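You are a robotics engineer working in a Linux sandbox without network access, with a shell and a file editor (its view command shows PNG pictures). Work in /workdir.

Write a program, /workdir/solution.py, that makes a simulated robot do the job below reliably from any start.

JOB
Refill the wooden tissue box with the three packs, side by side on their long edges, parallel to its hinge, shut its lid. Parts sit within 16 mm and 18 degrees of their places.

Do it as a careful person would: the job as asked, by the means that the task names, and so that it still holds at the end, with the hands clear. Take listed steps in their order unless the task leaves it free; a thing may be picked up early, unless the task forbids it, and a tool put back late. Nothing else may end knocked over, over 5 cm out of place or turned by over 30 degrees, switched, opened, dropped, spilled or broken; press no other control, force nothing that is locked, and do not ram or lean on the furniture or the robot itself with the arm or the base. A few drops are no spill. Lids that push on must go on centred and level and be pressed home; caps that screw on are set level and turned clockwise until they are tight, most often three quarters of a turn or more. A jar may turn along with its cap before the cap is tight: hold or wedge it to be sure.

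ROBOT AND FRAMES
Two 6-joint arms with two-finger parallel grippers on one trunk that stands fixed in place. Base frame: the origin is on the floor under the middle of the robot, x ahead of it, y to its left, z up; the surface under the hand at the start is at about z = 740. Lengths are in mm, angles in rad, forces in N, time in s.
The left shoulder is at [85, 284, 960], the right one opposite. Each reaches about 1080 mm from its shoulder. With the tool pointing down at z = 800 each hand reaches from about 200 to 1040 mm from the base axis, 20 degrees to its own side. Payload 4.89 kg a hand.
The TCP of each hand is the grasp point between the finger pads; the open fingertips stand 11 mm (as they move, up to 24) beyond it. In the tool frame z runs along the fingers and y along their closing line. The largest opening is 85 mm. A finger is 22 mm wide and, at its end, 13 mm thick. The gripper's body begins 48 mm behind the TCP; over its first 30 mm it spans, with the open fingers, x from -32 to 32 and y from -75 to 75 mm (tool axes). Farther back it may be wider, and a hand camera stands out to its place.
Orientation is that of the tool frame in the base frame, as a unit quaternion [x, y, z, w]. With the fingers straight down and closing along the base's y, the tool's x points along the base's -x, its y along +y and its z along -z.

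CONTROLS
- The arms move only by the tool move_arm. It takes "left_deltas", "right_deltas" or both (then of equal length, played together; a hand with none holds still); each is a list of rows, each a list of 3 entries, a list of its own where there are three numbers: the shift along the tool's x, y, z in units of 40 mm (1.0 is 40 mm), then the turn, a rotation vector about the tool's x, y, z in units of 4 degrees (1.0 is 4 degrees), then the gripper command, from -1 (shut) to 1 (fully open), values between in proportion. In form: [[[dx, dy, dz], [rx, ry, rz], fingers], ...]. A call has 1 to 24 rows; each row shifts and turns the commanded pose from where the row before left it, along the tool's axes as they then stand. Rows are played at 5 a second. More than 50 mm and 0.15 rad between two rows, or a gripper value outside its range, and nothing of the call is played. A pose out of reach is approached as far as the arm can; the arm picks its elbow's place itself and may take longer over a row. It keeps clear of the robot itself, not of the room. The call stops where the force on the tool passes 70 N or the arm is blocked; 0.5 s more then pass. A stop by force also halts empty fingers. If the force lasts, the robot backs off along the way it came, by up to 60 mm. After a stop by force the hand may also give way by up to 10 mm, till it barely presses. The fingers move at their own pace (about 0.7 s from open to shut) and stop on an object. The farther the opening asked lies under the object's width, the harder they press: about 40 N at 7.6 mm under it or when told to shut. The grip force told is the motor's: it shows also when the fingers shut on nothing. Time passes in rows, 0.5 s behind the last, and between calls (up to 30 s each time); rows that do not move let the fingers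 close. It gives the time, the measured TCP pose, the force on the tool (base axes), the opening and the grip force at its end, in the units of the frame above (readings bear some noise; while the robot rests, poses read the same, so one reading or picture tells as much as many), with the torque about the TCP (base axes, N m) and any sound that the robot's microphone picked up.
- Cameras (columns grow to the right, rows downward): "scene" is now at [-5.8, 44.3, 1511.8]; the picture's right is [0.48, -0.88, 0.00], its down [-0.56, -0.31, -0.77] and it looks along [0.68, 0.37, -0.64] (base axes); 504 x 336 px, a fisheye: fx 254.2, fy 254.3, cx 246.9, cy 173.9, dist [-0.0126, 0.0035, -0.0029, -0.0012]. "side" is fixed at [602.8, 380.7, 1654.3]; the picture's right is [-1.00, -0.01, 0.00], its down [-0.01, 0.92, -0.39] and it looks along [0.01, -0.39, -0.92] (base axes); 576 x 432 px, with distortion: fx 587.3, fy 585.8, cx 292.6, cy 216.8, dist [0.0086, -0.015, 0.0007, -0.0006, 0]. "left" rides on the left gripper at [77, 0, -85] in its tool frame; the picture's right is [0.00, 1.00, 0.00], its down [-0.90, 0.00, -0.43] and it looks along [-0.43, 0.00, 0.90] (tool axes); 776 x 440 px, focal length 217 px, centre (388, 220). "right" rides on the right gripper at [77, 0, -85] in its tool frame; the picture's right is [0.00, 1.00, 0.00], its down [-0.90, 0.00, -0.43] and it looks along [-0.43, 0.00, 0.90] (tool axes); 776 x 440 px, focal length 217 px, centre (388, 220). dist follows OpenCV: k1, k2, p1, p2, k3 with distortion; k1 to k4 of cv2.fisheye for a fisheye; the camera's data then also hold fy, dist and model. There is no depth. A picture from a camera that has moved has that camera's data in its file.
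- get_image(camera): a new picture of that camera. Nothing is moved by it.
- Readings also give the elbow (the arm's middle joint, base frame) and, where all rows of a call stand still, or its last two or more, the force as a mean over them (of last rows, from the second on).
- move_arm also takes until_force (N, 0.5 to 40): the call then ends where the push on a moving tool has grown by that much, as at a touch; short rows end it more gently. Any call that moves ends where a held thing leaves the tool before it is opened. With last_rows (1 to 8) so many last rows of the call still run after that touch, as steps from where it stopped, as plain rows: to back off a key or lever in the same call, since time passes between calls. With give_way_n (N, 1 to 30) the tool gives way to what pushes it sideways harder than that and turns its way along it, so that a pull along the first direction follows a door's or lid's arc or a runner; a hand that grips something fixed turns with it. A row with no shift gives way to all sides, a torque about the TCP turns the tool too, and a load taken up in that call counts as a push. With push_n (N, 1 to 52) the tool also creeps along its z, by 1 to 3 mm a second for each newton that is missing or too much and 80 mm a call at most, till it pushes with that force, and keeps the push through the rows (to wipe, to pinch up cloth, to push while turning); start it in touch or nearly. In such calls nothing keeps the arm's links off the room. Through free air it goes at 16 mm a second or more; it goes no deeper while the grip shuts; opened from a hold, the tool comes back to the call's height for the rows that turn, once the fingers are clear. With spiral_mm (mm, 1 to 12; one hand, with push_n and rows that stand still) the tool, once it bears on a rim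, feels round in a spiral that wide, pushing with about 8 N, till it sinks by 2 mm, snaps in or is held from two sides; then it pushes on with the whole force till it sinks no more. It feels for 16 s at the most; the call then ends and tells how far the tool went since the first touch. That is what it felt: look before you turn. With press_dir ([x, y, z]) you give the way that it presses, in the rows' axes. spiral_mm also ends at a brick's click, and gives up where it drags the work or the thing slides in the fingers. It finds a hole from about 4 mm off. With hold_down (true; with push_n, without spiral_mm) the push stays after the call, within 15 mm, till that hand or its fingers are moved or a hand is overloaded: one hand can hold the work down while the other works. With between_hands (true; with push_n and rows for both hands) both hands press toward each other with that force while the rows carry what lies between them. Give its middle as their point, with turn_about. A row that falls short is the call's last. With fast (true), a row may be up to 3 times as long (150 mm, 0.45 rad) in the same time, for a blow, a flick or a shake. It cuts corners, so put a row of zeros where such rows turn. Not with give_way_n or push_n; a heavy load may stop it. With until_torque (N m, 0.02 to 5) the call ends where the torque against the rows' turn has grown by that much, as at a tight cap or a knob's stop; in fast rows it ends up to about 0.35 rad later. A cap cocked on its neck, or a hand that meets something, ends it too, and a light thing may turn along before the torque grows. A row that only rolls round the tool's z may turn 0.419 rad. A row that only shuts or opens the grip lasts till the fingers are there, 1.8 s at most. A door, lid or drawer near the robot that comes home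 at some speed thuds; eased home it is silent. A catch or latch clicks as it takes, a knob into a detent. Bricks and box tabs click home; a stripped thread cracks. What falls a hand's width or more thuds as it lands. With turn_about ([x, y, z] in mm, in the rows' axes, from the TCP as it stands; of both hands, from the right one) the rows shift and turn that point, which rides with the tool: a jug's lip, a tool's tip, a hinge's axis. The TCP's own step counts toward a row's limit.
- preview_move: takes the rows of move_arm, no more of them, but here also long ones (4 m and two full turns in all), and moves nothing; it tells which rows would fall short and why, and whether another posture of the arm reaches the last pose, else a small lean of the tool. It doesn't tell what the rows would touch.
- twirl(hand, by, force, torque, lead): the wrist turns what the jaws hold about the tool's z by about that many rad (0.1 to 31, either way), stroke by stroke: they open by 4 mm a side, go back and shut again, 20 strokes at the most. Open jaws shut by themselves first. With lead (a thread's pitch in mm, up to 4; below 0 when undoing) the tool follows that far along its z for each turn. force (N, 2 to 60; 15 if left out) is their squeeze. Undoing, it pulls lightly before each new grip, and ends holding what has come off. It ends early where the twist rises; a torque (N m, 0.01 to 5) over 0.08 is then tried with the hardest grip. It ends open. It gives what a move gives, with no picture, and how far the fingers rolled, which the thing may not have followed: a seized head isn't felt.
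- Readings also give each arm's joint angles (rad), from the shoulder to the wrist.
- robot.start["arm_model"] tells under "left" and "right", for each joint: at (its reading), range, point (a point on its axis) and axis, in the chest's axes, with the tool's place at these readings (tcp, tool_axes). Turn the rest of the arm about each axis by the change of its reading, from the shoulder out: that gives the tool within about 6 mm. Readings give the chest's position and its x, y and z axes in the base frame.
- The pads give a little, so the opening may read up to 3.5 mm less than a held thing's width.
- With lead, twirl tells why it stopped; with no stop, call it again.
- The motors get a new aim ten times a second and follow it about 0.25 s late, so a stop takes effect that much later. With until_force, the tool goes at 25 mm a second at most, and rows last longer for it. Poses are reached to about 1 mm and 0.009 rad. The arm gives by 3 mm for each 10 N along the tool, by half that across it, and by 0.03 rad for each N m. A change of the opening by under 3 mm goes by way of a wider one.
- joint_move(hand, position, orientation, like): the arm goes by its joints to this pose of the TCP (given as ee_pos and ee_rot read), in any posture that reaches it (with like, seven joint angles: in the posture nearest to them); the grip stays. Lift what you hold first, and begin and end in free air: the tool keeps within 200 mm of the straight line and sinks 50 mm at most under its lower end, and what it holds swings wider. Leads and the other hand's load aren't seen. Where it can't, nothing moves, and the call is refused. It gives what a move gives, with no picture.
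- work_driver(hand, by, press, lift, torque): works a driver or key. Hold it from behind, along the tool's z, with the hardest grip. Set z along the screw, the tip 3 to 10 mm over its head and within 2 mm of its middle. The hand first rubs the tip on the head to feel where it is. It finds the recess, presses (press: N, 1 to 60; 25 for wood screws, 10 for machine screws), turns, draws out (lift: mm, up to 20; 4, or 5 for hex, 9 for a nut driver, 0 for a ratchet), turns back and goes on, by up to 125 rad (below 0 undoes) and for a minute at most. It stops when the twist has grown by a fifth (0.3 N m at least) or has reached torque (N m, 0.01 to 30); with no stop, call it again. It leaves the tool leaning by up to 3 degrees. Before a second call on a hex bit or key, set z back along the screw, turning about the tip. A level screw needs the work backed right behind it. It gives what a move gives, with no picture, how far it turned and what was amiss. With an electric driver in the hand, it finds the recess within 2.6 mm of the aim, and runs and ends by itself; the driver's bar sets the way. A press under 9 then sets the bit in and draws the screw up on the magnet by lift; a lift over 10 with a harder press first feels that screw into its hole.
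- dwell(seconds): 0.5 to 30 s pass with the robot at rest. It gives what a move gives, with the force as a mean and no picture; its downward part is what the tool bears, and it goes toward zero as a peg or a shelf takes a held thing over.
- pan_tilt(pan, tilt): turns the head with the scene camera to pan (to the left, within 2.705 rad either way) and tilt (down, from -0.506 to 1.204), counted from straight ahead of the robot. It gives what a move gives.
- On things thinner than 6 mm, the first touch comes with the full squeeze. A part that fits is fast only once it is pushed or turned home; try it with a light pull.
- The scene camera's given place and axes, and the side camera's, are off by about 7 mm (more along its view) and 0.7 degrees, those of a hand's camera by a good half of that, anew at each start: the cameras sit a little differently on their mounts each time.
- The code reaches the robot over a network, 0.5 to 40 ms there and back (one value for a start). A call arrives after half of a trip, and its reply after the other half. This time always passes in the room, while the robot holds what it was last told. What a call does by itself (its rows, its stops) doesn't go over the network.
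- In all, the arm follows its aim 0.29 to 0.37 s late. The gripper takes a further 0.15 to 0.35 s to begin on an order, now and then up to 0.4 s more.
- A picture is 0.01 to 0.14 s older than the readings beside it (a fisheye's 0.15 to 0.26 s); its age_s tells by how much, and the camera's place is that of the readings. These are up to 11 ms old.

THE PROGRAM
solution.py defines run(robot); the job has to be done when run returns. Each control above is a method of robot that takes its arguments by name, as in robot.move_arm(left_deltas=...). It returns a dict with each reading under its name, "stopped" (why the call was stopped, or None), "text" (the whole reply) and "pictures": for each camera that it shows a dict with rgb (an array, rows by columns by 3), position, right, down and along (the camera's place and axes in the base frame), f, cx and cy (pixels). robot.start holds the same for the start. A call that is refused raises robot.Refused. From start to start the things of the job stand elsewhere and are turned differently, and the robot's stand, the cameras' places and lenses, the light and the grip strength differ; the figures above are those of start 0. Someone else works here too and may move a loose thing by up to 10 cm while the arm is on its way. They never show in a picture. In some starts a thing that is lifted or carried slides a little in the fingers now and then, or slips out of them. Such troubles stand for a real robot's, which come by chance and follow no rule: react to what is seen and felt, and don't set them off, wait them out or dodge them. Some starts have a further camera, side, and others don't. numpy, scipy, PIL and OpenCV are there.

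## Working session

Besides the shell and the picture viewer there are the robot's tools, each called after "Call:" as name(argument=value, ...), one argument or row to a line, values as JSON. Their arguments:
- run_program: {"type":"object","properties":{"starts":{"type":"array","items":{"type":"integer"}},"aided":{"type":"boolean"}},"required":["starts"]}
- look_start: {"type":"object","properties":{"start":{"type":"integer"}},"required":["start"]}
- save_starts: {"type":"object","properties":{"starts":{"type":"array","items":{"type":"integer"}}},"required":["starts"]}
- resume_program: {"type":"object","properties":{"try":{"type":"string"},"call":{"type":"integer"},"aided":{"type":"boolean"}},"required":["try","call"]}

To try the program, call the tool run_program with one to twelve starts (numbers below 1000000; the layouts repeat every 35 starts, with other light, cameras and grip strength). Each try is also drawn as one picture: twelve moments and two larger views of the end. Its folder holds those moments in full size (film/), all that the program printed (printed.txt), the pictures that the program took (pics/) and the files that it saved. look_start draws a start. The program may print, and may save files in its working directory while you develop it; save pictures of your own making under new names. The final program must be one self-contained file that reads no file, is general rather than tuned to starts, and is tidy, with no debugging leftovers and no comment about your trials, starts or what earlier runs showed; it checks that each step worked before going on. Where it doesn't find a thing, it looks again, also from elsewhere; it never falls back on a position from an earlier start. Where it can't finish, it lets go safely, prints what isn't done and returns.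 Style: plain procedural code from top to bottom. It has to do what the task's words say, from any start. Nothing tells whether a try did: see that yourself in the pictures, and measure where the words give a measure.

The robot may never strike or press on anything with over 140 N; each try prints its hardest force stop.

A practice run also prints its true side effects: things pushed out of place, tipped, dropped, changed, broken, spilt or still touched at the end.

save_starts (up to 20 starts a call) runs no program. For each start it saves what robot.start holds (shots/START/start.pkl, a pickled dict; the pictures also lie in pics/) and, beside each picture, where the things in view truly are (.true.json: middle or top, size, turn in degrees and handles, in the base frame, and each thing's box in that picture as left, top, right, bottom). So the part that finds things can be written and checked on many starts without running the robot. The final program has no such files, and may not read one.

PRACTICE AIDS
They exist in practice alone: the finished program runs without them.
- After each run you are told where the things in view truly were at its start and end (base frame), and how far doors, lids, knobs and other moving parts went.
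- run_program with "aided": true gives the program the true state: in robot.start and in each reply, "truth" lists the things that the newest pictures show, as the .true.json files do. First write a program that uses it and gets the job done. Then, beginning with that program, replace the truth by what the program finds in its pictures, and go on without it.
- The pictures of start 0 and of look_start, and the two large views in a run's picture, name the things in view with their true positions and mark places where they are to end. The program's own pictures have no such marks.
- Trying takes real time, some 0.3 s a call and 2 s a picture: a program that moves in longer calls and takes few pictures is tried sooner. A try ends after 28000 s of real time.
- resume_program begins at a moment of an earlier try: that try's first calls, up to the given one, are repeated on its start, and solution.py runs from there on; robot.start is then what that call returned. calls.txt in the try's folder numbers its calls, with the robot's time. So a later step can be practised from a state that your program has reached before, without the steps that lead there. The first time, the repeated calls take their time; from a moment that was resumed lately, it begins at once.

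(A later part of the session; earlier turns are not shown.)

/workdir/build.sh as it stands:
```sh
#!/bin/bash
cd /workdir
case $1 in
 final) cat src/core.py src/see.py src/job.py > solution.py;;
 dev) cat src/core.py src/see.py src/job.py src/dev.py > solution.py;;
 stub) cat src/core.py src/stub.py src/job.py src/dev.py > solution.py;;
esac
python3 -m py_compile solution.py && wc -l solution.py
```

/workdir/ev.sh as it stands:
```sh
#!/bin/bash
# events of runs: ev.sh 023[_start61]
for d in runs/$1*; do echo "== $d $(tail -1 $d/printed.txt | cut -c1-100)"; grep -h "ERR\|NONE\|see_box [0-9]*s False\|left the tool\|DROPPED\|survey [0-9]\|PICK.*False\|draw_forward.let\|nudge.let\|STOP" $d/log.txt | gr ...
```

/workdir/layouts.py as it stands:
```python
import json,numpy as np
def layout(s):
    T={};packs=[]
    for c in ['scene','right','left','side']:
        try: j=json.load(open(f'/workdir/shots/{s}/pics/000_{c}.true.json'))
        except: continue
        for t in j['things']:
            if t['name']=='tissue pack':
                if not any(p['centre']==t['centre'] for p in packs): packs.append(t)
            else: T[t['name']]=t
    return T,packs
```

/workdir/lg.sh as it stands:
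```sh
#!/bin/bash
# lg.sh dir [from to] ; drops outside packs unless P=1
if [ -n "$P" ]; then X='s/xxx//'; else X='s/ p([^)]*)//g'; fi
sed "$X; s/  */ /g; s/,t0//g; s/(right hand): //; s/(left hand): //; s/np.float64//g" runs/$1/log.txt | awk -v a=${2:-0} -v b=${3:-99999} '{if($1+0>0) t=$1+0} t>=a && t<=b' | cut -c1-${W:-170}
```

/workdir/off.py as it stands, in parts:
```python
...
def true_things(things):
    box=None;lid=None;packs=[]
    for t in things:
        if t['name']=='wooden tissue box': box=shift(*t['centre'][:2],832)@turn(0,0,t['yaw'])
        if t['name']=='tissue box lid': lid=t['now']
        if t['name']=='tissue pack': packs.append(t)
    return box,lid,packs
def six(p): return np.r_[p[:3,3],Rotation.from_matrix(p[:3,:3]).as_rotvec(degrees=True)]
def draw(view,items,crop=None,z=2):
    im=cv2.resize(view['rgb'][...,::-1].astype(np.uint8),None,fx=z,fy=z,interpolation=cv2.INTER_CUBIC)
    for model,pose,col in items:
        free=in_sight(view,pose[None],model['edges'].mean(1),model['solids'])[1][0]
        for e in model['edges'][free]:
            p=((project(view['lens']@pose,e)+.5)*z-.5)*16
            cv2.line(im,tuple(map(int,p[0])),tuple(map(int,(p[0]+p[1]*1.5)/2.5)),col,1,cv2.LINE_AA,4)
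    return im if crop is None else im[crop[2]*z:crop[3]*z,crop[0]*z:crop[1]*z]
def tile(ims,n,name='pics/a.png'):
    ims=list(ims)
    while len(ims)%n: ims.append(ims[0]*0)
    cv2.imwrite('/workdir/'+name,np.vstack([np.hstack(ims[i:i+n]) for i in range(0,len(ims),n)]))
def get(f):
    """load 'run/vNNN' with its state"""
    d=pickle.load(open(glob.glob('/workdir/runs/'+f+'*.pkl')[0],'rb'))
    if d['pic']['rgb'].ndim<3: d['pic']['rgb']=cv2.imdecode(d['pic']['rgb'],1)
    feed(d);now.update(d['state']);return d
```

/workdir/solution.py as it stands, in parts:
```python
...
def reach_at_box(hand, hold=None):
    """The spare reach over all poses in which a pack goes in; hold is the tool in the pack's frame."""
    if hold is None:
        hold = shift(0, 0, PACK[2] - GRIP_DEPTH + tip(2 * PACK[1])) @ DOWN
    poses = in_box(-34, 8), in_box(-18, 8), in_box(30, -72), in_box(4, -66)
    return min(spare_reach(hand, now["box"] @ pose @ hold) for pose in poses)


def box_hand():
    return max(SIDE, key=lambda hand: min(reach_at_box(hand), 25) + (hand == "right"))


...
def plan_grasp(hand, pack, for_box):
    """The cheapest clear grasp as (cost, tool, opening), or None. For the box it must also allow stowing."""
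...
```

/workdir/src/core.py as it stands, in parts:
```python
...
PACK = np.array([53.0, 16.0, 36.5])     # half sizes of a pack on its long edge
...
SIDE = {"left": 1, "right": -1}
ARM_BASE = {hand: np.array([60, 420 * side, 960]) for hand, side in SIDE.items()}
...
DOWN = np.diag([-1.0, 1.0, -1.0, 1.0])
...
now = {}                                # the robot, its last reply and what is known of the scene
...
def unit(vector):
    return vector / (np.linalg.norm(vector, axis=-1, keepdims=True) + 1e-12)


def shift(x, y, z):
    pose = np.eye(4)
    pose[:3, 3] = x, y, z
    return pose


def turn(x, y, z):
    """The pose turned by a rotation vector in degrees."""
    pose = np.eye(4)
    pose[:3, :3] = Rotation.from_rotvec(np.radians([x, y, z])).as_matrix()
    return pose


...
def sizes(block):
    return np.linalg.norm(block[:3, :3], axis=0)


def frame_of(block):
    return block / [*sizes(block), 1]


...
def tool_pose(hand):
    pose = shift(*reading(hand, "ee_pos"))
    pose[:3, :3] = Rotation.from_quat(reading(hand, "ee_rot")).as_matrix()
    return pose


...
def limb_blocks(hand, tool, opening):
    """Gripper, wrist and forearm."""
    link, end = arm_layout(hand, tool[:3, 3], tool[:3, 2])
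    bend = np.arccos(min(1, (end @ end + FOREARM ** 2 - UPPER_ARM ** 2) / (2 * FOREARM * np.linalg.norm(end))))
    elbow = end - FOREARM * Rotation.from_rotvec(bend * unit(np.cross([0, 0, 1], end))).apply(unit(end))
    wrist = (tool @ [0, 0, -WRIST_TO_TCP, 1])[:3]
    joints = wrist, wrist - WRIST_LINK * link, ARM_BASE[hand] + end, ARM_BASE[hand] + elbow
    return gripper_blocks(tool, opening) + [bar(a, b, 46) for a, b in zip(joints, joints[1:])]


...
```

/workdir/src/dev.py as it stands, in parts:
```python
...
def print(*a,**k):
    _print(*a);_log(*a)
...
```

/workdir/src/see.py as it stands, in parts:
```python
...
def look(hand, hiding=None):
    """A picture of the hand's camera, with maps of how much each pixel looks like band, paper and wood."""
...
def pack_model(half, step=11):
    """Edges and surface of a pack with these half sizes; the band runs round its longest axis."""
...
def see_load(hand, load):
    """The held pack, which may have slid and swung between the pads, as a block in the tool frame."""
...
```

```bash
cd /workdir && export OMP_NUM_THREADS=1 OPENBLAS_NUM_THREADS=1 && sed -i 's/bar(a, b, 46)/bar(a, b, 65)/' src/core.py && ./build.sh final && cat > t25.py <<'E'
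from layouts import layout
import solution as S, numpy as np, time
from solution import *
t0=time.time();line=''
for s in range(35):
    T,P=layout(s);b=T['wooden tissue box'];now.update(box=shift(*b['centre'][:2],832)@turn(0,0,b['yaw']),lid=104,stowed=[],misses=[])
    h=box_hand()
    if reach_at_box(h)<-3: now['box']=shift(*unit([1,1,0]*(ARM_BASE[h]-now['box'][:3,3]))*(5-reach_at_box(h)))@now['box']
    now['packs']=[shift(*p['centre'])@turn(0,0,p['yaw'])@np.diag([*PACK,1]) for p in P];out=f'{s}:'
    while now['packs']:
        plans=[(plan[0]+30*(not fb)+2*(hand!=h),i,hand,fb) for i,hand,fb in itertools.product(range(len(now['packs'])),SIDE,(True,False)) if (plan:=plan_grasp(hand,now['packs'][i],fb))]
        if not plans: out+=' NONE';break
        c,i,hand,fb=min(plans);out+=f" {hand[0] if fb else hand[0].upper()}{c:.0f}";now['packs'].pop(i)
    line+=out+' | '
print(line,time.time()-t0)
E
python3 t25.py; sed -i 's/bar(a, b, 65)/bar(a, b, 1)/' solution.py; python3 t25.py
```

```text
1290 solution.py
0: r1 r5 l3 | 1: r3 r1 l3 | 2: r3 r1 l7 | 3: r3 L32 L33 | 4: r0 r1 r2 | 5: r1 r3 r5 | 6: r1 r1 r5 | 7: r1 r1 l8 | 8: r1 r4 r7 | 9: r3 l5 l7 | 10: r1 r9 L41 | 11: r1 r3 r3 | 12: r1 r3 r1 | 13: r0 r2 r19 | 14: r1 r1 r3 | 15: r1 r1 l3 | 16: r1 r1 r2 | 17: r1 r5 L39 | 18: l2 l7 l3 | 19: r1 r1 r2 | 20: l9 l9 l8 | 21: r0 l5 l3 | 22: l3 l3 l2 | 23: r1 r2 r11 | 24: r2 r7 L33 | 25: r0 r0 r4 | 26: r1 r9 L37 | 27: r1 r1 r4 | 28: r2 r4 L33 | 29: r1 r1 l5 | 30: r0 r1 L46 | 31: r0 l3 l7 | 32: r1 r7 r8 | 33: r0 r7 l11 | 34: r1 r1 L40 |  177.65966272354126
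0: r1 r5 l3 | 1: r3 r1 l3 | 2: r3 r1 l7 | 3: r3 L32 L33 | 4: r0 r1 r2 | 5: r1 r3 r5 | 6: r1 r1 r5 | 7: r1 r1 l8 | 8: r1 r4 r7 | 9: r3 l5 l7 | 10: r1 r9 R39 | 11: r1 r3 r3 | 12: r1 r3 r1 | 13: r0 r2 r11 | 14: r1 r1 r3 | 15: r1 r1 l3 | 16: r1 r1 r2 | 17: r1 r5 L39 | 18: l2 l7 l3 | 19: r1 r1 r2 | 20: l9 l9 l8 | 21: r0 l5 l3 | 22: l3 l3 l2 | 23: r1 r2 r11 | 24: r2 r7 L33 | 25: r0 r0 r4 | 26: r1 r9 L37 | 27: r1 r1 r4 | 28: r2 r4 L33 | 29: r1 r1 l5 | 30: r0 r1 R39 | 31: r0 l3 l7 | 32: r1 r7 r8 | 33: r0 r7 l11 | 34: r1 r1 L40 |  145.5997998714447
```

```bash
cd /workdir && ./build.sh dev
```

```text
1358 solution.py
```

Call:
run_program(
  starts=[82,83,84,85,86,87,88,89,90,91,92,93],
  aided=true,
)

```text
start 82: the program ran to its end; ended at 256 s after 98 calls; force stops 0; side effects: none; picture: runs/029_start82/film.png
truly, at the start (base frame, mm): wooden tissue box middle [803.0, -144.0, 786.0], turned 144.0 degrees; tissue pack middle [641.0, -95.0, 776.0], turned -52.0 degrees; tissue pack middle [729.0, 95.0, 780.0], turned -101.0 degrees; tissue pack middle [793.0, 82.0, 780.0], turned -101.0 degrees; tissue box lid middle [806.0, -141.0, 829.0], turned to -0.0 degrees (shut 0.0, open 104.0); blue stock tray middle [729.0, 95.0, 748.0], turned -101.0 degrees; yellow dish cloth middle [796.0, -514.0, 762.0]; bamboo linen crate middle [800.0, -540.0, 765.0], turned -90.0 degrees
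truly, at the end (base frame, mm): wooden tissue box middle [798.0, -152.0, 786.0], turned 144.0 degrees; tissue pack middle [775.0, -185.0, 781.0], turned -36.0 degrees; tissue pack middle [796.0, -154.0, 781.0], turned 145.0 degrees; tissue pack middle [821.0, -121.0, 781.0], turned 145.0 degrees; red checked tea towel middle [740.0, 438.0, 759.0]; yellow dish cloth middle [796.0, -514.0, 762.0]; bamboo linen crate middle [800.0, -540.0, 765.0], turned -90.0 degrees
truly, parts that move: tissue box lid turns from 0 (shut) to 104 (open) degrees: -0 at the start, -0 to 104 on the way, -0 at the end
Done: the three packs are in the box and its lid is shut.

start 83: the program ran to its end; ended at 349 s after 130 calls; force stops 0; side effects: none; picture: runs/029_start83/film.png
truly, at the start (base frame, mm): wooden tissue box middle [729.0, -227.0, 786.0], turned -56.0 degrees; tissue pack middle [639.0, 35.0, 776.0], turned 9.0 degrees; tissue pack middle [840.0, -75.0, 776.0], turned -159.0 degrees; tissue pack middle [950.0, 24.0, 776.0], turned 75.0 degrees; tissue box lid middle [725.0, -229.0, 829.0], turned to -0.0 degrees (shut 0.0, open 104.0); yellow dish cloth middle [796.0, -464.0, 762.0]; blue stock tray middle [689.0, 161.0, 748.0], turned -88.0 degrees; bamboo linen crate middle [800.0, -490.0, 765.0], turned -90.0 degrees; red checked tea towel middle [740.0, 488.0, 759.0]
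truly, at the end (base frame, mm): wooden tissue box middle [735.0, -222.0, 786.0], turned -56.0 degrees; tissue pack middle [769.0, -199.0, 781.0], turned -56.0 degrees; tissue pack middle [741.0, -219.0, 781.0], turned 125.0 degrees; tissue pack middle [703.0, -241.0, 781.0], turned -56.0 degrees; red checked tea towel middle [740.0, 488.0, 759.0]; yellow dish cloth middle [796.0, -464.0, 762.0]; bamboo linen crate middle [800.0, -490.0, 765.0], turned -90.0 degrees; tissue box lid middle [731.0, -224.0, 829.0], turned to -0.0 degrees (shut 0.0, open 104.0)
truly, parts that move: tissue box lid turns from 0 (shut) to 104 (open) degrees: -0 at the start, -0 to 104 on the way, -0 at the end
Done: the three packs are in the box and its lid is shut.

start 84: the program ran to its end; ended at 259 s after 102 calls; force stops 0; side effects: none; picture: runs/029_start84/film.png
truly, at the start (base frame, mm): wooden tissue box middle [742.0, -240.0, 786.0], turned 121.0 degrees; tissue pack middle [678.0, 43.0, 776.0], turned -88.0 degrees; tissue pack middle [814.0, 103.0, 780.0], turned -85.0 degrees; tissue pack middle [842.0, -58.0, 776.0], turned -16.0 degrees; tissue box lid middle [746.0, -238.0, 829.0], turned to -0.0 degrees (shut 0.0, open 104.0)
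truly, at the end (base frame, mm): wooden tissue box middle [734.0, -245.0, 786.0], turned 122.0 degrees; tissue pack middle [729.0, -245.0, 781.0], turned 121.0 degrees; tissue pack middle [765.0, -226.0, 781.0], turned 122.0 degrees; tissue pack middle [701.0, -264.0, 781.0], turned -58.0 degrees; red checked tea towel middle [790.0, 438.0, 759.0]; tissue box lid middle [738.0, -243.0, 829.0], turned to -0.0 degrees (shut 0.0, open 104.0); yellow dish cloth middle [846.0, -514.0, 762.0]; bamboo linen crate middle [850.0, -540.0, 765.0], turned -90.0 degrees
truly, parts that move: tissue box lid turns from 0 (shut) to 104 (open) degrees: -0 at the start, -0 to 104 on the way, -0 at the end
Done: the three packs are in the box and its lid is shut.

start 85: the program ran to its end; ended at 257 s after 102 calls; force stops 0; side effects: none; picture: runs/029_start85/film.png
truly, at the start (base frame, mm): wooden tissue box middle [718.0, -164.0, 786.0], turned -126.0 degrees; tissue pack middle [680.0, 23.0, 776.0], turned -52.0 degrees; tissue pack middle [748.0, 173.0, 780.0], turned 63.0 degrees; tissue pack middle [832.0, 117.0, 780.0], turned -119.0 degrees; tissue box lid middle [715.0, -161.0, 829.0], turned to -0.0 degrees (shut 0.0, open 104.0); blue stock tray middle [775.0, 149.0, 748.0], turned -119.0 degrees; red checked tea towel middle [790.0, 488.0, 759.0]
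truly, at the end (base frame, mm): wooden tissue box middle [727.0, -169.0, 786.0], turned -126.0 degrees; tissue pack middle [728.0, -172.0, 781.0], turned 54.0 degrees; tissue pack middle [759.0, -193.0, 781.0], turned 54.0 degrees; tissue pack middle [698.0, -151.0, 781.0], turned -126.0 degrees; red checked tea towel middle [790.0, 488.0, 759.0]; yellow dish cloth middle [846.0, -464.0, 762.0]; bamboo linen crate middle [850.0, -490.0, 765.0], turned -90.0 degrees
truly, parts that move: tissue box lid turns from 0 (shut) to 104 (open) degrees: -0 at the start, -0 to 104 on the way, -0 at the end
Done: the three packs are in the box and its lid is shut.

start 86: the program ran to its end; ended at 220 s after 90 calls; force stops 0; side effects: none; picture: runs/029_start86/film.png
truly, at the start (base frame, mm): wooden tissue box middle [720.0, -235.0, 786.0], turned -141.0 degrees; tissue pack middle [669.0, 26.0, 780.0], turned -88.0 degrees; tissue pack middle [731.0, -97.0, 776.0], turned 19.0 degrees; tissue pack middle [811.0, 39.0, 780.0], turned 88.0 degrees; tissue box lid middle [717.0, -231.0, 829.0], turned to -0.0 degrees (shut 0.0, open 104.0); blue stock tray middle [735.0, 29.0, 748.0], turned -88.0 degrees; red checked tea towel middle [740.0, 388.0, 759.0]
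truly, at the end (base frame, mm): wooden tissue box middle [726.0, -241.0, 786.0], turned -140.0 degrees; tissue pack middle [729.0, -245.0, 781.0], turned -140.0 degrees; tissue pack middle [703.0, -215.0, 781.0], turned 39.0 degrees; tissue pack middle [749.0, -271.0, 781.0], turned 40.0 degrees; red checked tea towel middle [740.0, 388.0, 759.0]; yellow dish cloth middle [796.0, -564.0, 762.0]; tissue box lid middle [723.0, -237.0, 829.0], turned to -0.0 degrees (shut 0.0, open 104.0); bamboo linen crate middle [800.0, -590.0, 765.0], turned -90.0 degrees
truly, parts that move: tissue box lid turns from 0 (shut) to 104 (open) degrees: -0 at the start, -0 to 104 on the way, -0 at the end
Done: the three packs are in the box and its lid is shut.

start 87: the program ran to its end; ended at 323 s after 118 calls; force stops 0; side effects: none; picture: runs/029_start87/film.png
truly, at the start (base frame, mm): wooden tissue box middle [873.0, -204.0, 786.0], turned -80.0 degrees; tissue pack middle [747.0, 45.0, 776.0], turned 106.0 degrees; tissue pack middle [876.0, 70.0, 780.0], turned -107.0 degrees; tissue pack middle [967.0, 57.0, 780.0], turned -92.0 degrees; tissue box lid middle [869.0, -204.0, 829.0], turned to -0.0 degrees (shut 0.0, open 104.0); red checked tea towel middle [890.0, 388.0, 759.0]
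truly, at the end (base frame, mm): wooden tissue box middle [879.0, -200.0, 786.0], turned -79.0 degrees; tissue pack middle [918.0, -192.0, 781.0], turned -79.0 degrees; tissue pack middle [881.0, -200.0, 781.0], turned 101.0 degrees; tissue pack middle [843.0, -208.0, 781.0], turned -79.0 degrees
truly, parts that move: tissue box lid turns from 0 (shut) to 104 (open) degrees: -0 at the start, -0 to 104 on the way, -0 at the end
Done: the three packs are in the box and its lid is shut.

start 88: the program ran to its end; ended at 325 s after 119 calls; force stops 0; side effects: none; picture: runs/029_start88/film.png
truly, at the start (base frame, mm): wooden tissue box middle [773.0, -47.0, 786.0], turned -32.0 degrees; tissue pack middle [714.0, 259.0, 776.0], turned -15.0 degrees; tissue pack middle [829.0, 158.0, 780.0], turned 84.0 degrees; tissue pack middle [881.0, 197.0, 776.0], turned -93.0 degrees; tissue box lid middle [770.0, -51.0, 829.0], turned to -0.0 degrees (shut 0.0, open 104.0); red checked tea towel middle [740.0, 538.0, 759.0]; blue stock tray middle [757.0, 160.0, 748.0], turned -94.0 degrees
truly, at the end (base frame, mm): wooden tissue box middle [778.0, -41.0, 786.0], turned -29.0 degrees; tissue pack middle [799.0, -5.0, 781.0], turned -29.0 degrees; tissue pack middle [784.0, -43.0, 781.0], turned 150.0 degrees; tissue pack middle [761.0, -71.0, 781.0], turned -28.0 degrees; red checked tea towel middle [740.0, 538.0, 759.0]; yellow dish cloth middle [796.0, -414.0, 762.0]; bamboo linen crate middle [800.0, -440.0, 765.0], turned -90.0 degrees
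truly, parts that move: tissue box lid turns from 0 (shut) to 104 (open) degrees: -0 at the start, -0 to 104 on the way, -0 at the end
Done: the three packs are in the box and its lid is shut.

start 89: the program ran to its end; ended at 252 s after 98 calls; force stops 0; side effects: none; picture: runs/029_start89/film.png
truly, at the start (base frame, mm): wooden tissue box middle [736.0, -196.0, 786.0], turned -16.0 degrees; tissue pack middle [660.0, 133.0, 776.0], turned 74.0 degrees; tissue pack middle [808.0, 101.0, 780.0], turned 12.0 degrees; tissue pack middle [795.0, -6.0, 776.0], turned 148.0 degrees; tissue box lid middle [734.0, -200.0, 829.0], turned to -0.0 degrees (shut 0.0, open 104.0); yellow dish cloth middle [846.0, -464.0, 762.0]; bamboo linen crate middle [850.0, -490.0, 765.0], turned -90.0 degrees; red checked tea towel middle [790.0, 488.0, 759.0]; blue stock tray middle [815.0, 127.0, 748.0], turned -90.0 degrees
truly, at the end (base frame, mm): wooden tissue box middle [738.0, -185.0, 786.0], turned -15.0 degrees; tissue pack middle [749.0, -147.0, 781.0], turned -15.0 degrees; tissue pack middle [738.0, -180.0, 781.0], turned -15.0 degrees; tissue pack middle [728.0, -219.0, 781.0], turned 165.0 degrees; red checked tea towel middle [790.0, 488.0, 759.0]; yellow dish cloth middle [846.0, -464.0, 762.0]; bamboo linen crate middle [850.0, -490.0, 765.0], turned -90.0 degrees; tissue box lid middle [736.0, -189.0, 829.0], turned to -0.0 degrees (shut 0.0, open 104.0)
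truly, parts that move: tissue box lid turns from 0 (shut) to 104 (open) degrees: -0 at the start, -0 to 104 on the way, -0 at the end
Done: the three packs are in the box and its lid is shut.

start 90: the program ran to its end; ended at 752 s after 323 calls; force stops 0; side effects: none; picture: runs/029_start90/film.png
truly, at the start (base frame, mm): wooden tissue box middle [852.0, -108.0, 786.0], turned -20.0 degrees; tissue pack middle [810.0, 212.0, 780.0], turned -62.0 degrees; tissue pack middle [869.0, 243.0, 780.0], turned -62.0 degrees; tissue pack middle [927.0, 274.0, 780.0], turned -62.0 degrees; red checked tea towel middle [840.0, 588.0, 759.0]; tissue box lid middle [850.0, -112.0, 829.0], turned to -0.0 degrees (shut 0.0, open 104.0); blue stock tray middle [869.0, 243.0, 748.0], turned -62.0 degrees
truly, at the end (base frame, mm): wooden tissue box middle [909.0, 10.0, 786.0], turned -22.0 degrees; tissue pack middle [923.0, 49.0, 781.0], turned -22.0 degrees; tissue pack middle [909.0, 12.0, 781.0], turned 158.0 degrees; tissue pack middle [894.0, -22.0, 781.0], turned -22.0 degrees; red checked tea towel middle [840.0, 588.0, 759.0]
truly, parts that move: tissue box lid turns from 0 (shut) to 104 (open) degrees: -0 at the start, -0 to 104 on the way, -0 at the end
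Done: the three packs are in the box and its lid is shut.

start 91: the program ran to its end; ended at 313 s after 111 calls; force stops 0; side effects: none; picture: runs/029_start91/film.png
truly, at the start (base frame, mm): wooden tissue box middle [745.0, -76.0, 786.0], turned 1.0 degrees; tissue pack middle [674.0, 161.0, 776.0], turned 52.0 degrees; tissue pack middle [818.0, 120.0, 780.0], turned -79.0 degrees; tissue pack middle [883.0, 132.0, 780.0], turned -79.0 degrees; tissue box lid middle [745.0, -80.0, 829.0], turned to -0.0 degrees (shut 0.0, open 104.0); red checked tea towel middle [790.0, 488.0, 759.0]; blue stock tray middle [818.0, 120.0, 748.0], turned -79.0 degrees
truly, at the end (base frame, mm): wooden tissue box middle [744.0, -68.0, 786.0], turned 2.0 degrees; tissue pack middle [742.0, -28.0, 781.0], turned 2.0 degrees; tissue pack middle [742.0, -62.0, 781.0], turned 1.0 degrees; tissue pack middle [745.0, -101.0, 781.0], turned 2.0 degrees; red checked tea towel middle [790.0, 488.0, 759.0]; yellow dish cloth middle [846.0, -464.0, 762.0]; bamboo linen crate middle [850.0, -490.0, 765.0], turned -90.0 degrees
truly, parts that move: tissue box lid turns from 0 (shut) to 104 (open) degrees: -0 at the start, -0 to 104 on the way, -0 at the end
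Done: the three packs are in the box and its lid is shut.

start 92: the program ran to its end; ended at 294 s after 107 calls; force stops 0; side effects: none; picture: runs/029_start92/film.png
truly, at the start (base frame, mm): wooden tissue box middle [816.0, 31.0, 786.0], turned -36.0 degrees; tissue pack middle [789.0, 250.0, 780.0], turned -98.0 degrees; tissue pack middle [914.0, 329.0, 776.0], turned 162.0 degrees; tissue pack middle [920.0, 231.0, 780.0], turned -98.0 degrees; tissue box lid middle [813.0, 28.0, 829.0], turned to -0.0 degrees (shut 0.0, open 104.0); red checked tea towel middle [840.0, 588.0, 759.0]
truly, at the end (base frame, mm): wooden tissue box middle [822.0, 41.0, 786.0], turned -36.0 degrees; tissue pack middle [845.0, 74.0, 781.0], turned 144.0 degrees; tissue pack middle [801.0, 14.0, 781.0], turned 146.0 degrees; tissue pack middle [823.0, 45.0, 781.0], turned 144.0 degrees; red checked tea towel middle [840.0, 588.0, 759.0]
truly, parts that move: tissue box lid turns from 0 (shut) to 104 (open) degrees: -0 at the start, -0 to 104 on the way, -0 at the end
Done: the three packs are in the box and its lid is shut.

start 93: the program ran to its end; ended at 308 s after 125 calls; force stops 0; side effects: none; picture: runs/029_start93/film.png
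truly, at the start (base frame, mm): wooden tissue box middle [845.0, -111.0, 786.0], turned 101.0 degrees; tissue pack middle [664.0, 80.0, 776.0], turned -45.0 degrees; tissue pack middle [826.0, 218.0, 780.0], turned -101.0 degrees; tissue pack middle [865.0, 48.0, 776.0], turned -124.0 degrees; blue stock tray middle [826.0, 218.0, 748.0], turned -101.0 degrees; red checked tea towel middle [790.0, 538.0, 759.0]; pale divider middle [1003.0, 410.0, 774.0], turned -90.0 degrees; tissue box lid middle [849.0, -111.0, 829.0], turned to -0.0 degrees (shut 0.0, open 104.0); dark end board middle [1035.0, 410.0, 782.0], turned -90.0 degrees; board stand middle [1035.0, 410.0, 752.0], turned -90.0 degrees; dark end board middle [1067.0, 410.0, 782.0], turned -90.0 degrees
truly, at the end (base frame, mm): wooden tissue box middle [829.0, -118.0, 786.0], turned 101.0 degrees; tissue pack middle [788.0, -128.0, 781.0], turned 101.0 degrees; tissue pack middle [864.0, -114.0, 781.0], turned -78.0 degrees; tissue pack middle [826.0, -121.0, 781.0], turned -78.0 degrees; red checked tea towel middle [790.0, 538.0, 759.0]; yellow dish cloth middle [846.0, -414.0, 762.0]; bamboo linen crate middle [850.0, -440.0, 765.0], turned -90.0 degrees
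truly, parts that move: tissue box lid turns from 0 (shut) to 104 (open) degrees: -0 at the start, -0 to 104 on the way, -0 at the end
Done: the three packs are in the box and its lid is shut.
```

```bash
cd /workdir && H=3 W=130 ./ev.sh 029 | grep -v "^==" ; awk '{match($0,/box\([^)]*\) lid [-0-9.]*/); b=substr($0,RSTART,RLENGTH); if(RSTART>0 && b!=p){print $1,$2,$3,b; p=b}}' runs/029_start90/log.txt | sed 's/,786//; s/,t0//' | head -36 | cut -c1-80 | paste - -
```

```text
 84.0 r carry_to_box.travel [ 705 -201 956] e48.1 o26.0/0.1 F1.2 SLIP
 v12 survey 10s True (729,-227,832,-5) lid 104.0 in e1.2 loose (670,-80,778,-17,h73) (839,-76,778,23,h73) (950,21,778,73,h73)
 251.2 r lower_onto [941 -7 826] e11.0 o32.9/37.0 F0.7 in(1,40,781,0) in(2,6,781,1) STOP
 v15 see_load 1s (-5,-0,38,-0,t6,h73) overlap 20.8 e4.7 ERR
 PICK left (969,58,778,88,h73) False
 232.4 l lower_onto [806 -56 817] e11.4 o32.1/28.5 F1.3 in(-1,39,781,0) in(0,1,781,0) STOP
 104.9 l stow [771 -48 829] e7.2 o32.0/36.2 F0.5 in(-0,8,793,-1,t17) STOP
 195.0 l stow [735 -50 896] e56.2 o32.1/36.3 F0.8 in(0,42,781,0) in(2,-21,862,-1,t7) STOP
 203.6 l stow [737 -50 897] e56.6 o32.1/36.6 F1.4 in(0,42,781,1) in(2,-20,862,0,t6) STOP
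 410.6 l lower_onto [725 14 818] e17.9 o32.0/28.3 F1.0 STOP
 592.2 l lower_onto [722 17 814] e13.1 o31.9/28.5 F1.2 in(-1,41,781,0) STOP
3.4 r survey.travel box(852,-108,-20) lid -0.0	27.4 r approach_box.travel box(891,-58,-22) lid -0.0
42.1 r raise_lid box(889,-59,-21) lid 15.7	45.9 r raise_lid box(892,-54,-22) lid 35.7
49.8 r raise_lid box(893,-52,-22) lid 61.2	52.7 r raise_lid box(893,-51,-22) lid 61.3
56.4 r raise_lid box(893,-51,-22) lid 104.0	70.1 r lower_lid box(894,-51,-22) lid 104.0
74.0 r lower_lid box(894,-50,-22) lid 60.2	75.6 r lower_lid box(894,-50,-22) lid 59.0
82.2 r lower_lid box(897,-42,-22) lid -0.0	100.8 r slide_box box(889,-49,-22) lid -0.0
120.9 r pinch_lightly.set_fingers box(889,-48,-22) lid -0.0	129.5 r raise_lid box(888,-48,-20) lid 14.2
133.3 r raise_lid box(890,-46,-21) lid 36.5	137.2 r raise_lid box(891,-42,-21) lid 61.9
140.1 r raise_lid box(892,-42,-21) lid 61.1	143.8 r raise_lid box(892,-42,-21) lid 104.0
161.1 r lower_lid box(892,-42,-21) lid 61.0	162.7 r lower_lid box(892,-42,-21) lid 60.2
169.3 r lower_lid box(894,-37,-21) lid -0.0	170.9 r lower_lid box(895,-35,-22) lid -0.0
172.7 r let_go.set_fingers box(897,-32,-22) lid -0.0	187.7 r slide_box box(883,-40,-22) lid -0.0
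207.5 r pinch_lightly.set_fingers box(884,-38,-22) lid -0.0	213.3 r pinch_lightly.set_fingers box(884,-39,-22) lid -0.0
216.1 r raise_lid box(882,-39,-21) lid 14.9	219.9 r raise_lid box(883,-38,-21) lid 36.1
223.8 r raise_lid box(885,-35,-22) lid 62.3	226.7 r raise_lid box(885,-35,-22) lid 62.1
230.4 r raise_lid box(885,-34,-22) lid 104.0	244.2 r lower_lid box(885,-33,-22) lid 104.0
248.1 r lower_lid box(886,-32,-22) lid 60.8	249.7 r lower_lid box(886,-32,-22) lid 58.8
256.3 r lower_lid box(889,-24,-22) lid -0.0	274.6 r slide_box box(879,-32,-22) lid -0.0
```

```bash
cd /workdir && grep -l "195.0 l stow" runs/029*/log.txt; ./lg.sh 029_start88 85 215 | sed 's/ box([^)]*) lid 104.0//; s/STOP row.*changed.*/STOP/' | grep -v "push_home\|let_go\|approach" | cut -c1-135
```

```text
runs/029_start88/log.txt
 86.5 l pick.set_fingers [715 261 814] e0.0 o32.0/36.0 F0.5 
 88.7 l pick [714 260 914] e1.2 o32.0/36.3 F0.4 
 v9 see_load 1s (-0,0,38,-1,t1,h73) overlap 22.1 e0.9
 93.9 l carry_to_box.travel [762 -58 927] e2.6 o32.0/36.2 F0.7 in(-2,-16,889,-1,t1) 
 v10 see_load 1s (1,1,37,-1,t1,h73) overlap 22.6 e0.6
 v11 see_box 2s True (773,-44,832,-3) lid 104.0 in e0.6
 97.8 l stow [763 -62 913] e1.0 o32.0/36.4 F1.0 in(1,-19,875,-1,t1) 
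 101.8 l stow [762 -62 839] e1.2 o32.0/36.0 F0.6 in(1,-21,801,-1,t1) 
 104.9 l stow [771 -48 829] e7.2 o32.0/36.2 F0.5 in(-0,8,793,-1,t17) STOP
 114.4 l park.travel [ 522 519 1030] e2.4 o85.2/0.0 F0.6 box(771,-46,786,-31) in(1,18,781,-1) 
 v12 see_box 3s True (770,-46,832,-3) lid 104.0 in (1,19,-51,-1,h73) e0.8
 v13 see_box 3s True (771,-46,832,-3) lid 104.0 in (0,42,-51,1,h73) e0.5
 157.9 r park.travel [ 520 -520 1031] e1.3 o85.1/0.0 F0.4 box(771,-46,786,-31) in(1,41,781,0) 
 PICK left (837,155,776,86,h73) True
 164.2 l pick.travel [834 128 883] e1.9 o60.6/0.0 F0.5 in(1,41,781,0) 
 v14 see_pack 2s (829,158,780,84,h73) e0.2 all (881,197,776,87,h73) (829,158,780,84,h73)
 168.8 l pick [826 130 854] e0.5 o60.6/0.1 F0.3 in(1,41,781,0) 
 171.4 l pick [826 129 818] e1.2 o60.6/0.0 F0.9 in(1,41,781,0) 
 173.8 l pick.set_fingers [826 129 818] e0.0 o32.1/36.6 F0.8 in(1,41,781,0) 
 175.8 l pick [827 129 919] e1.3 o32.1/35.3 F0.4 in(1,41,781,0) 
 v15 see_load 1s (26,-0,35,0,t7,h73) overlap 28.2 e4.3
 189.8 l carry_to_box.travel [734 -45 922] e3.0 o32.1/36.3 F1.5 in(1,41,781,0) in(1,-18,888,1,t7) 
 v16 see_load 1s (26,-0,37,0,t7,h73) overlap 26.2 e3.2
 v17 see_box 2s True (772,-47,832,-3) lid 104.0 in (0,42,-51,1,h73) e1.5
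 193.5 l stow [735 -48 909] e1.5 o32.1/36.0 F0.8 in(1,41,781,0) in(3,-20,875,0,t6) 
 195.0 l stow [735 -50 896] e56.2 o32.1/36.3 F0.8 in(0,42,781,0) in(2,-21,862,-1,t7) STOP
 196.6 l stow [736 -49 932] e1.0 o32.1/36.6 F0.7 in(0,42,781,0) in(3,-20,898,-1,t7) 
 198.2 l carry_to_box.travel [736 -49 922] e0.4 o32.1/36.6 F0.5 in(0,42,781,0) in(2,-20,888,0,t7) 
 v18 see_load 1s (26,0,37,0,t6,h73) overlap 25.8 e3.6
 v19 see_box 2s True (773,-48,832,-3) lid 104.0 in (0,42,-51,1,h73) e0.3
 202.1 l stow [737 -50 910] e0.7 o32.1/36.1 F0.2 in(0,42,781,0) in(3,-19,876,0,t6) 
 203.6 l stow [737 -50 897] e56.6 o32.1/36.6 F1.4 in(0,42,781,1) in(2,-20,862,0,t6) STOP
 205.2 l stow [737 -50 933] e0.7 o32.1/35.8 F0.9 in(0,42,781,1) in(3,-19,899,0,t6) 
 206.9 l carry_to_box.travel [738 -51 922] e1.2 o32.1/36.2 F0.5 in(0,42,781,1) in(3,-19,888,0,t6) 
 v20 see_load 1s (30,-0,37,0,h73) overlap 22.6 e1.2
 v21 see_box 2s True (774,-50,832,-3) lid 104.0 in (0,42,-51,1,h73) e1.3
```

```bash
cd /workdir && export OMP_NUM_THREADS=1 OPENBLAS_NUM_THREADS=1 && cat > t26.py <<'E'
exec(open('off.py').read())
ims=[]
for f in sys.argv[1:]:
    d=get(f);h=d['hand'];box,lid,T=true_things(d['truth']);tool=tool_pose(h)
    r=see_load(h,d['load']);t=min(T,key=lambda t:np.linalg.norm(tool[:3,3]-t['centre']))
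    print(f,'in',six(frame_of(d['load'])@DOWN),'out',six(frame_of(r)@DOWN),'true',(np.linalg.inv(tool)@[*t['centre'],1])[:3],t['tilt'])
    v=look(h);v['rgb']=v['rgb'].clip(0,255);ims.append(draw(v,[(pack_model(sizes(r)),tool@frame_of(r),(0,0,255))],(308,468,150,400),3))
tile(ims,3)
E
python3 t26.py 029_start88/v015 029_start88/v016 029_start88/v020; cat t13.py t14.py | head -50
```

```text
029_start88/v015 in [  29.1   -0.1   37.9    0.1    0.1 -179.9] out [  25.9   -0.2   34.6   10.8    0.3 -179.6] true [28.9 -0.1 37.6] 0
029_start88/v016 in [  25.9   -0.2   34.6   10.8    0.3 -179.6] out [  26.1   -0.3   36.5   10.3    0.3 -179.4] true [29.1 -0.5 37.7] 7
029_start88/v020 in [  26.2    0.    36.6    9.2   -0.9 -179.7] out [  30.    -0.3   37.1    0.2   -0.1 -179.6] true [28.8 -0.3 37.6] 6
exec(open('off.py').read())
import os
files=[f[5:].split('_see_load')[0] for f in sorted(glob.glob('runs/*/v*_see_load.pkl')) if f[5:8]>='017'][int(sys.argv[1])::2]
R=[]
_s=search
def search(*a,**k):
    global P,S
    P,S=_s(*a,**k);return P,S
for f in files:
    d=get(f);T=true_things(d['truth'])[2];see_load(d['hand'],d['load'])
    if not T: continue
    t=min(T,key=lambda t:np.linalg.norm(t['centre']-d['tool'][:3,3]))
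    R.append((f,P,S,t))
pickle.dump(R,open(f'/tmp/load{sys.argv[1]}.pkl','wb'))
import pickle,numpy as np
np.set_printoptions(suppress=True,precision=1)
R=pickle.load(open('/tmp/load0.pkl','rb'))+pickle.load(open('/tmp/load1.pkl','rb'))
for pen in 0,3,6,10:
    E=[];bad=[]
    for f,P,S,t in R:
        q=P[np.argmax(S-pen*abs(np.arange(-24,25,3)))]
        tilt=np.degrees(np.arccos(min(1,abs(q[2,2]))));tt=t['tilt']%90;tt=min(tt,90-tt)
        e=np.r_[(q[:3,3]-t['centre'])@q[:3,:3],tilt-tt];E.append(e)
        if abs(e).max()>3.5: bad.append((f,e))
    print(pen,len(R),np.mean(E,0),np.std(E,0),len(bad))
    if pen==3:
        for b in bad: print('   ',*b)
```

View /workdir/pics/a.png

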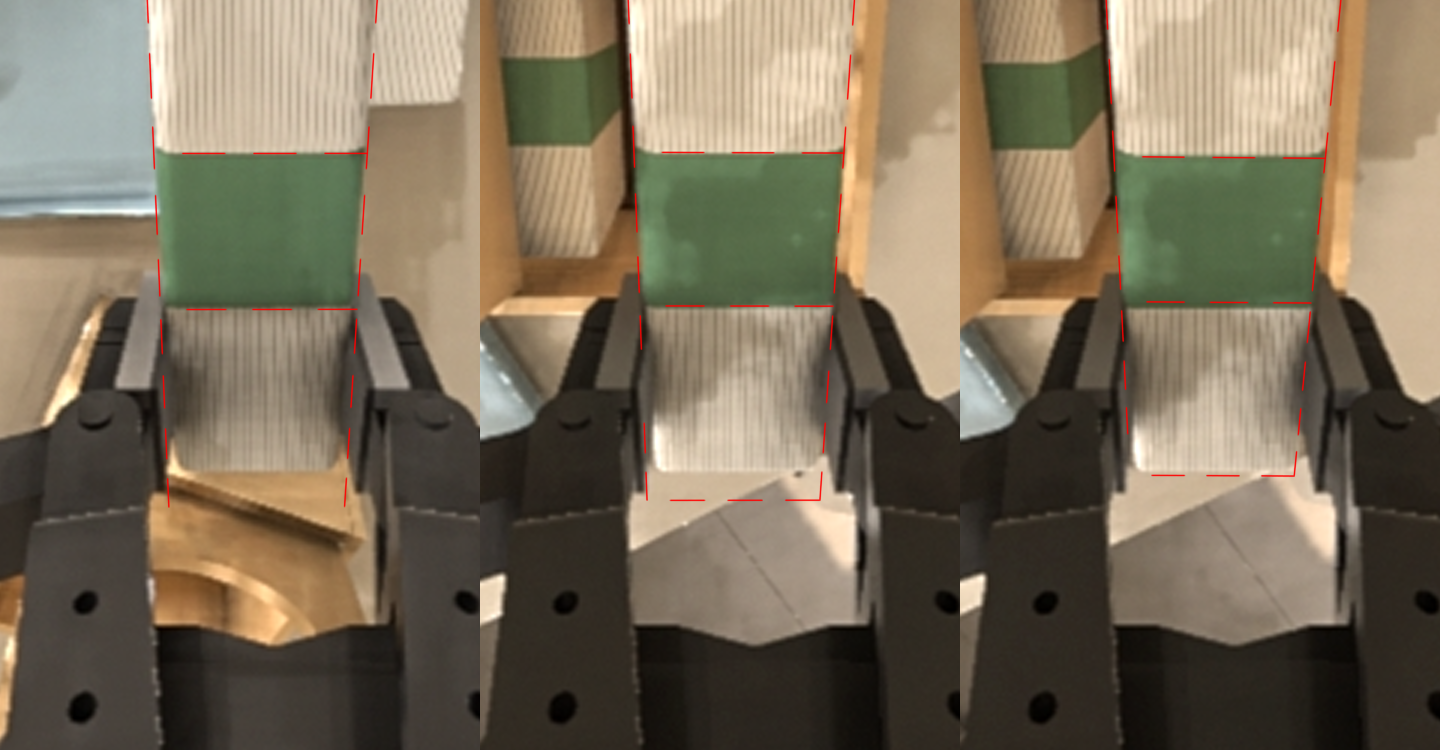

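```bash
cd /workdir && export OMP_NUM_THREADS=1 OPENBLAS_NUM_THREADS=1 && sed -i "s/R.append((f,P,S,t))/R.append((f,P,S,t,d['tool']@frame_of(d['load']),d['tool']))/" t13.py && (timeout 570 python3 t13.py 0 & timeout 570 python3 t13.py 1; wait); cat > t14.py <<'E'
import pickle,numpy as np
np.set_printoptions(suppress=True,precision=1,linewidth=200)
R=pickle.load(open('/tmp/load0.pkl','rb'))+pickle.load(open('/tmp/load1.pkl','rb'))
sw=np.arange(-24,25,3)
def err(q,t):
    tilt=np.degrees(np.arccos(min(1,abs(q[2,2]))));tt=t['tilt']%90;tt=min(tt,90-tt)
    return np.r_[(q[:3,3]-t['centre'])@q[:3,:3],tilt-tt]
for pen in 0,4,8,12,20,30:
    E=np.array([err(P[np.argmax(S-pen*abs(sw))],t) for f,P,S,t,X,T in R])
    print(pen,len(R),np.mean(E,0),np.std(E,0),(abs(E).max(1)>3.5).sum())
for f,P,S,t,X,T in sorted(R,key=lambda r:r[0]):
    i=np.argmax(S-4*abs(sw));e=err(P[i],t);e0=err(X,t)
    if abs(e).max()>3.5 or abs(e0[3])>3.5: print(f,'sw',sw[i],round(S[i]),round(S[8]),'err',e,'prior err',e0)
E
python3 t14.py
```

```text
0 518 [ 0.2 -0.1  0.1  0.5] [1.5 0.6 1.  1.8] 15
4 518 [ 0.1 -0.1  0.1  0.3] [0.8 0.6 0.7 0.9] 9
8 518 [ 0.1 -0.1  0.1  0.3] [0.8 0.6 0.7 0.9] 9
12 518 [ 0.1 -0.1  0.1  0.2] [0.8 0.6 0.6 0.9] 7
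20 518 [ 0.1 -0.1  0.1  0.2] [0.9 0.6 0.7 1. ] 8
30 518 [ 0.  -0.1  0.1  0.1] [0.9 0.6 0.7 1. ] 8
017_start35/v014 sw 0 1159 1159 err [-0.2  0.1  1.7 -0.2] prior err [ 0.6  3.6 -1.7 -5.9]
018_start40/v019 sw 0 1049 1049 err [ 0.9 -0.2  0.1  0.6] prior err [ 2.   2.3 -2.9 -4.5]
018_start43/v014 sw 0 1134 1134 err [-0.1 -0.3  0.3  0.7] prior err [-0.4  4.6 -3.  -6. ]
018_start44/v024 sw 0 859 859 err [-0.1 -1.6  0.9  1.4] prior err [ 1.4  2.3 -2.4 -3.9]
018_start45/v019 sw 0 840 840 err [ 0.2 -0.6 -0.2  0.9] prior err [ 0.5  7.6 -0.2 -8.2]
019_start46/v019 sw 0 1159 1159 err [ 0.5  0.3  0.  -0.2] prior err [ 0.7  4.3 -3.2 -6.4]
019_start48/v014 sw -12 883 588 err [2.8 0.2 1.9 4.4] prior err [-4.2 -0.9 10.7 -9. ]
019_start50/v010 sw 0 1369 1369 err [ 1.3 -0.8 -0.3  0. ] prior err [ 0.2  1.9  0.5 -4.6]
019_start52/v020 sw 0 969 969 err [-1.2 -1.8 -0.2  1.8] prior err [-0.9  5.3 -0.5 -6.4]
019_start53/v015 sw 3 959 930 err [ 0.7  0.7 -0.7 -0.7] prior err [ 2.   0.4  3.  -3.7]
019_start55/v015 sw -3 999 958 err [-1.8  0.3 -1.5 -1.1] prior err [-1.7  0.4  5.9 -3.6]
019_start56/v014 sw 0 1137 1137 err [-0.2  0.3  0.2  0.3] prior err [-0.3  3.7 -2.9 -5.1]
022_start58/v024 sw 0 1179 1179 err [ 1.1 -0.8  0.2 -1. ] prior err [ 3.9 -0.8  2.6 -3.8]
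022_start59/v014 sw 3 1040 1027 err [ 0.  -1.5 -0.1  0.3] prior err [ 1.1  4.2  9.8 -3.9]
023_start59/v027 sw 0 1032 1032 err [-0.8 -0.8  1.   1.2] prior err [ 1.4  4.8 -3.4 -5.3]
023_start59/v033 sw -9 846 771 err [-0.4  0.7 -1.6 -1.3] prior err [ -4.    0.4   9.8 -10.9]
023_start59/v035 sw -6 828 751 err [-0.3  0.7 -0.8 -1.1] prior err [-4.7 -0.6  2.5 -8.8]
023_start64/v019 sw 0 1105 1105 err [ 0.1 -0.   0.3 -0.4] prior err [ 0.1  3.6 -1.5 -7. ]
023_start65/v027 sw 9 936 717 err [ 1.2  0.5  0.  -0.6] prior err [  9.5   0.8 -10.7 -10. ]
023_start65/v028 sw 3 1299 1244 err [ 0.5 -0.4  0.5 -0.5] prior err [ 3.7 -1.5  0.2 -3.7]
023_start65/v039 sw 0 744 744 err [ 0.5 -1.6  0.5 -0.8] prior err [  3.5  12.8   0.8 -18.4]
023_start65/v043 sw 0 821 821 err [ 0.  -2.1  0.  -1.2] prior err [ -0.4  11.8  -2.8 -16.9]
023_start65/v050 sw 0 1047 1047 err [ 2.2  0.6 -0.2 -0.7] prior err [-0.8  3.7  0.1 -5.1]
025_start67/v017 sw 0 816 816 err [-0.5 -1.5 -0.6 -0.4] prior err [-1.   0.8 -2.1 -5.1]
025_start67/v022 sw 0 1129 1129 err [-0.2 -0.8  0.4  0.5] prior err [ -0.5   7.4   2.  -10.9]
025_start70/v014 sw 0 1165 1165 err [-0.   0.5  0.4  0.1] prior err [ 0.2  3.2 -2.9 -6. ]
025_start70/v032 sw -3 1026 992 err [-0.7 -0.5  5.2  3.8] prior err [ 2.4 -0.5 -1.5  0. ]
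026_start78/v020 sw 0 908 908 err [-0.6 -1.2  0.4 -0.8] prior err [ 1.6  3.3 -3.1 -5.2]
027_start75/v022 sw 0 1100 1100 err [ 0.7 -0.8 -0.8  0.3] prior err [ 0.6  3.8 -3.1 -6.2]
028_start69/v023 sw -6 1007 960 err [2.9 0.1 1.4 5.5] prior err [-1.   0.5 -0.  -0.8]
028_start79/v029 sw 3 809 772 err [-3.8 -0.4  1.9  1.7] prior err [-6.9 -2.  -1.3  0. ]
028_start79/v062 sw 0 531 531 err [ 1.3  0.6 -4.8  3.6] prior err [-0.4 -0.3 -0.7  2.9]
028_start80/v032 sw 0 1077 1077 err [ 0.2  0.2 -0.   0.3] prior err [-0.   5.2 -1.8 -6. ]
028_start81/v030 sw 0 1056 1056 err [ 0.1 -0.1 -0.9 -0.1] prior err [ 0.2  3.7 -3.2 -5. ]
029_start84/v015 sw -6 841 789 err [ 4.3  0.2 -1.9  6.3] prior err [-1.4 -0.8 -0.7  0. ]
029_start84/v016 sw 6 1130 848 err [-0.3  0.8  0.4  0.2] prior err [ 4.5 -0.1 -1.  -5.7]
029_start87/v020 sw 0 1031 1031 err [-2.3  0.2 -1.   1. ] prior err [ -1.3  12.   -1.8 -17.1]
029_start88/v015 sw 6 1055 988 err [-3.3  0.1  2.7  6.8] prior err [ 0.2  0.  -0.2  0. ]
029_start88/v016 sw 0 1008 1008 err [-3.1 -0.2  0.8 -6.5] prior err [-3.6 -0.3  2.7 -6.6]
029_start88/v018 sw 0 1008 1008 err [-3.6 -0.   0.5 -5.9] prior err [-3.7  0.3  0.5 -7. ]
029_start88/v020 sw -6 1068 1012 err [ 1.1  0.1  0.4 -0.2] prior err [-2.7 -0.3  0.7 -5.9]
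```

```bash
cd /workdir && export OMP_NUM_THREADS=1 OPENBLAS_NUM_THREADS=1 && cat > t27.py <<'E'
src=open('off.py').read()
exec(src)
F="019_start48/v014 023_start59/v033 023_start59/v035 023_start65/v027 023_start65/v028 028_start69/v023 029_start84/v015 029_start84/v016 029_start88/v015 029_start88/v016 029_start88/v018 029_start88/v020 025_start70/v032 028_start79/v029".split()
_s=search;_pm=pack_model
def search(*a,**k):
    global P,S
    P,S=_s(*a,**k);return P,S
for name,dh,band in [('base',(0,0,0),13),('x1',(1,0,0),13),('x1y.4',(1,.4,0),13),('x1.5',(1.5,0,0),13),('x1 b13.4',(1,0,0),13.4),('x1 b12.6',(1,0,0),12.6)][int(sys.argv[1])::2]:
    BAND=band;pack_model=lambda half,step=11:_pm(half-dh,step);out=[];tot=0
    for f in F:
        d=get(f);T=true_things(d['truth'])[2];see_load(d['hand'],d['load']);t=min(T,key=lambda t:np.linalg.norm(t['centre']-d['tool'][:3,3]))
        tt=t['tilt']%90;tt=min(tt,90-tt)
        e=np.array([max(abs(np.degrees(np.arccos(min(1,abs(q[2,2]))))-tt),np.linalg.norm(q[:3,3]-t['centre'])) for q in P])
        good=e<max(3,e.min()+.1);out.append(round(S[good].max()-S[e>5].max()));tot+=S[good].max()
    print(name,out,round(tot))
E
python3 t27.py 0 & python3 t27.py 1; wait
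```

```text
x1 [-89, 146, 85, 117, 33, -45, -77, 44, -97, 5, 41, 47, -68, 18] 13351
x1.5 [-62, 120, 51, 98, 24, -67, -58, 3, -49, 16, 44, 22, -145, 34] 13288
x1 b12.6 [-133, 88, 69, -19, 44, -67, -95, 60, -102, -32, -8, 1, -47, -9] 12852
base [-107, 75, 58, 96, 79, -83, -51, 88, -67, 7, 12, 56, -44, -2] 13434
x1y.4 [-76, 73, 90, 168, 73, -76, -19, 135, -45, 38, 39, 75, -270, -64] 13393
x1 b13.4 [-38, 179, 204, 184, 65, -49, 5, 16, -40, 82, 72, 120, -160, 12] 13710
```

```bash
cd /workdir && export OMP_NUM_THREADS=1 OPENBLAS_NUM_THREADS=1 && python3 - <<'E'
import re
s=open('t27.py').read()
s=re.sub(r"for name,dh,band in \[.*\]\[int","for name,dh,band in [(str((d,b)),d,b) for d,b in [((1,0,0),13.8),((.5,0,0),13.4),((.5,0,0),13.7),((1,.3,0),13.4),((.7,.2,0),13.5),((0,0,0),13.5),((1,.5,0),13.3),((1,.3,0),13.7)]][int",s)
open('t27.py','w').write(s)
E
python3 t27.py 0 & python3 t27.py 1; wait
```

```text
((1, 0, 0), 13.8) [54, 139, 133, 225, 21, -44, -25, 7, -7, 124, 120, 145, -198, -18] 13723
((0.5, 0, 0), 13.7) [0, 152, 174, 254, 102, -46, 3, 20, -28, 100, 102, 132, -184, 12] 13942
((0.7, 0.2, 0), 13.5) [-1, 153, 109, 224, 59, -61, 23, 16, -28, 81, 88, 114, -62, -38] 13843
((1, 0.5, 0), 13.3) [-12, 106, 111, 221, 80, -57, 8, 66, -2, 62, 68, 221, -177, -38] 13757
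((0.5, 0, 0), 13.4) [-35, 224, 102, 178, 111, -60, -2, 59, -33, 60, 67, 96, -211, 34] 13782
((1, 0.3, 0), 13.4) [-3, 125, 151, 249, 58, -52, 14, 35, -31, 77, 80, 117, -169, -44] 13740
((0, 0, 0), 13.5) [-29, 137, 129, 194, 61, -56, 9, 31, -36, 52, 58, 99, -18, 96] 13969
((1, 0.3, 0), 13.7) [56, 228, 166, 229, 63, -42, 6, 46, 3, 109, 120, 140, -196, -46] 13853
```

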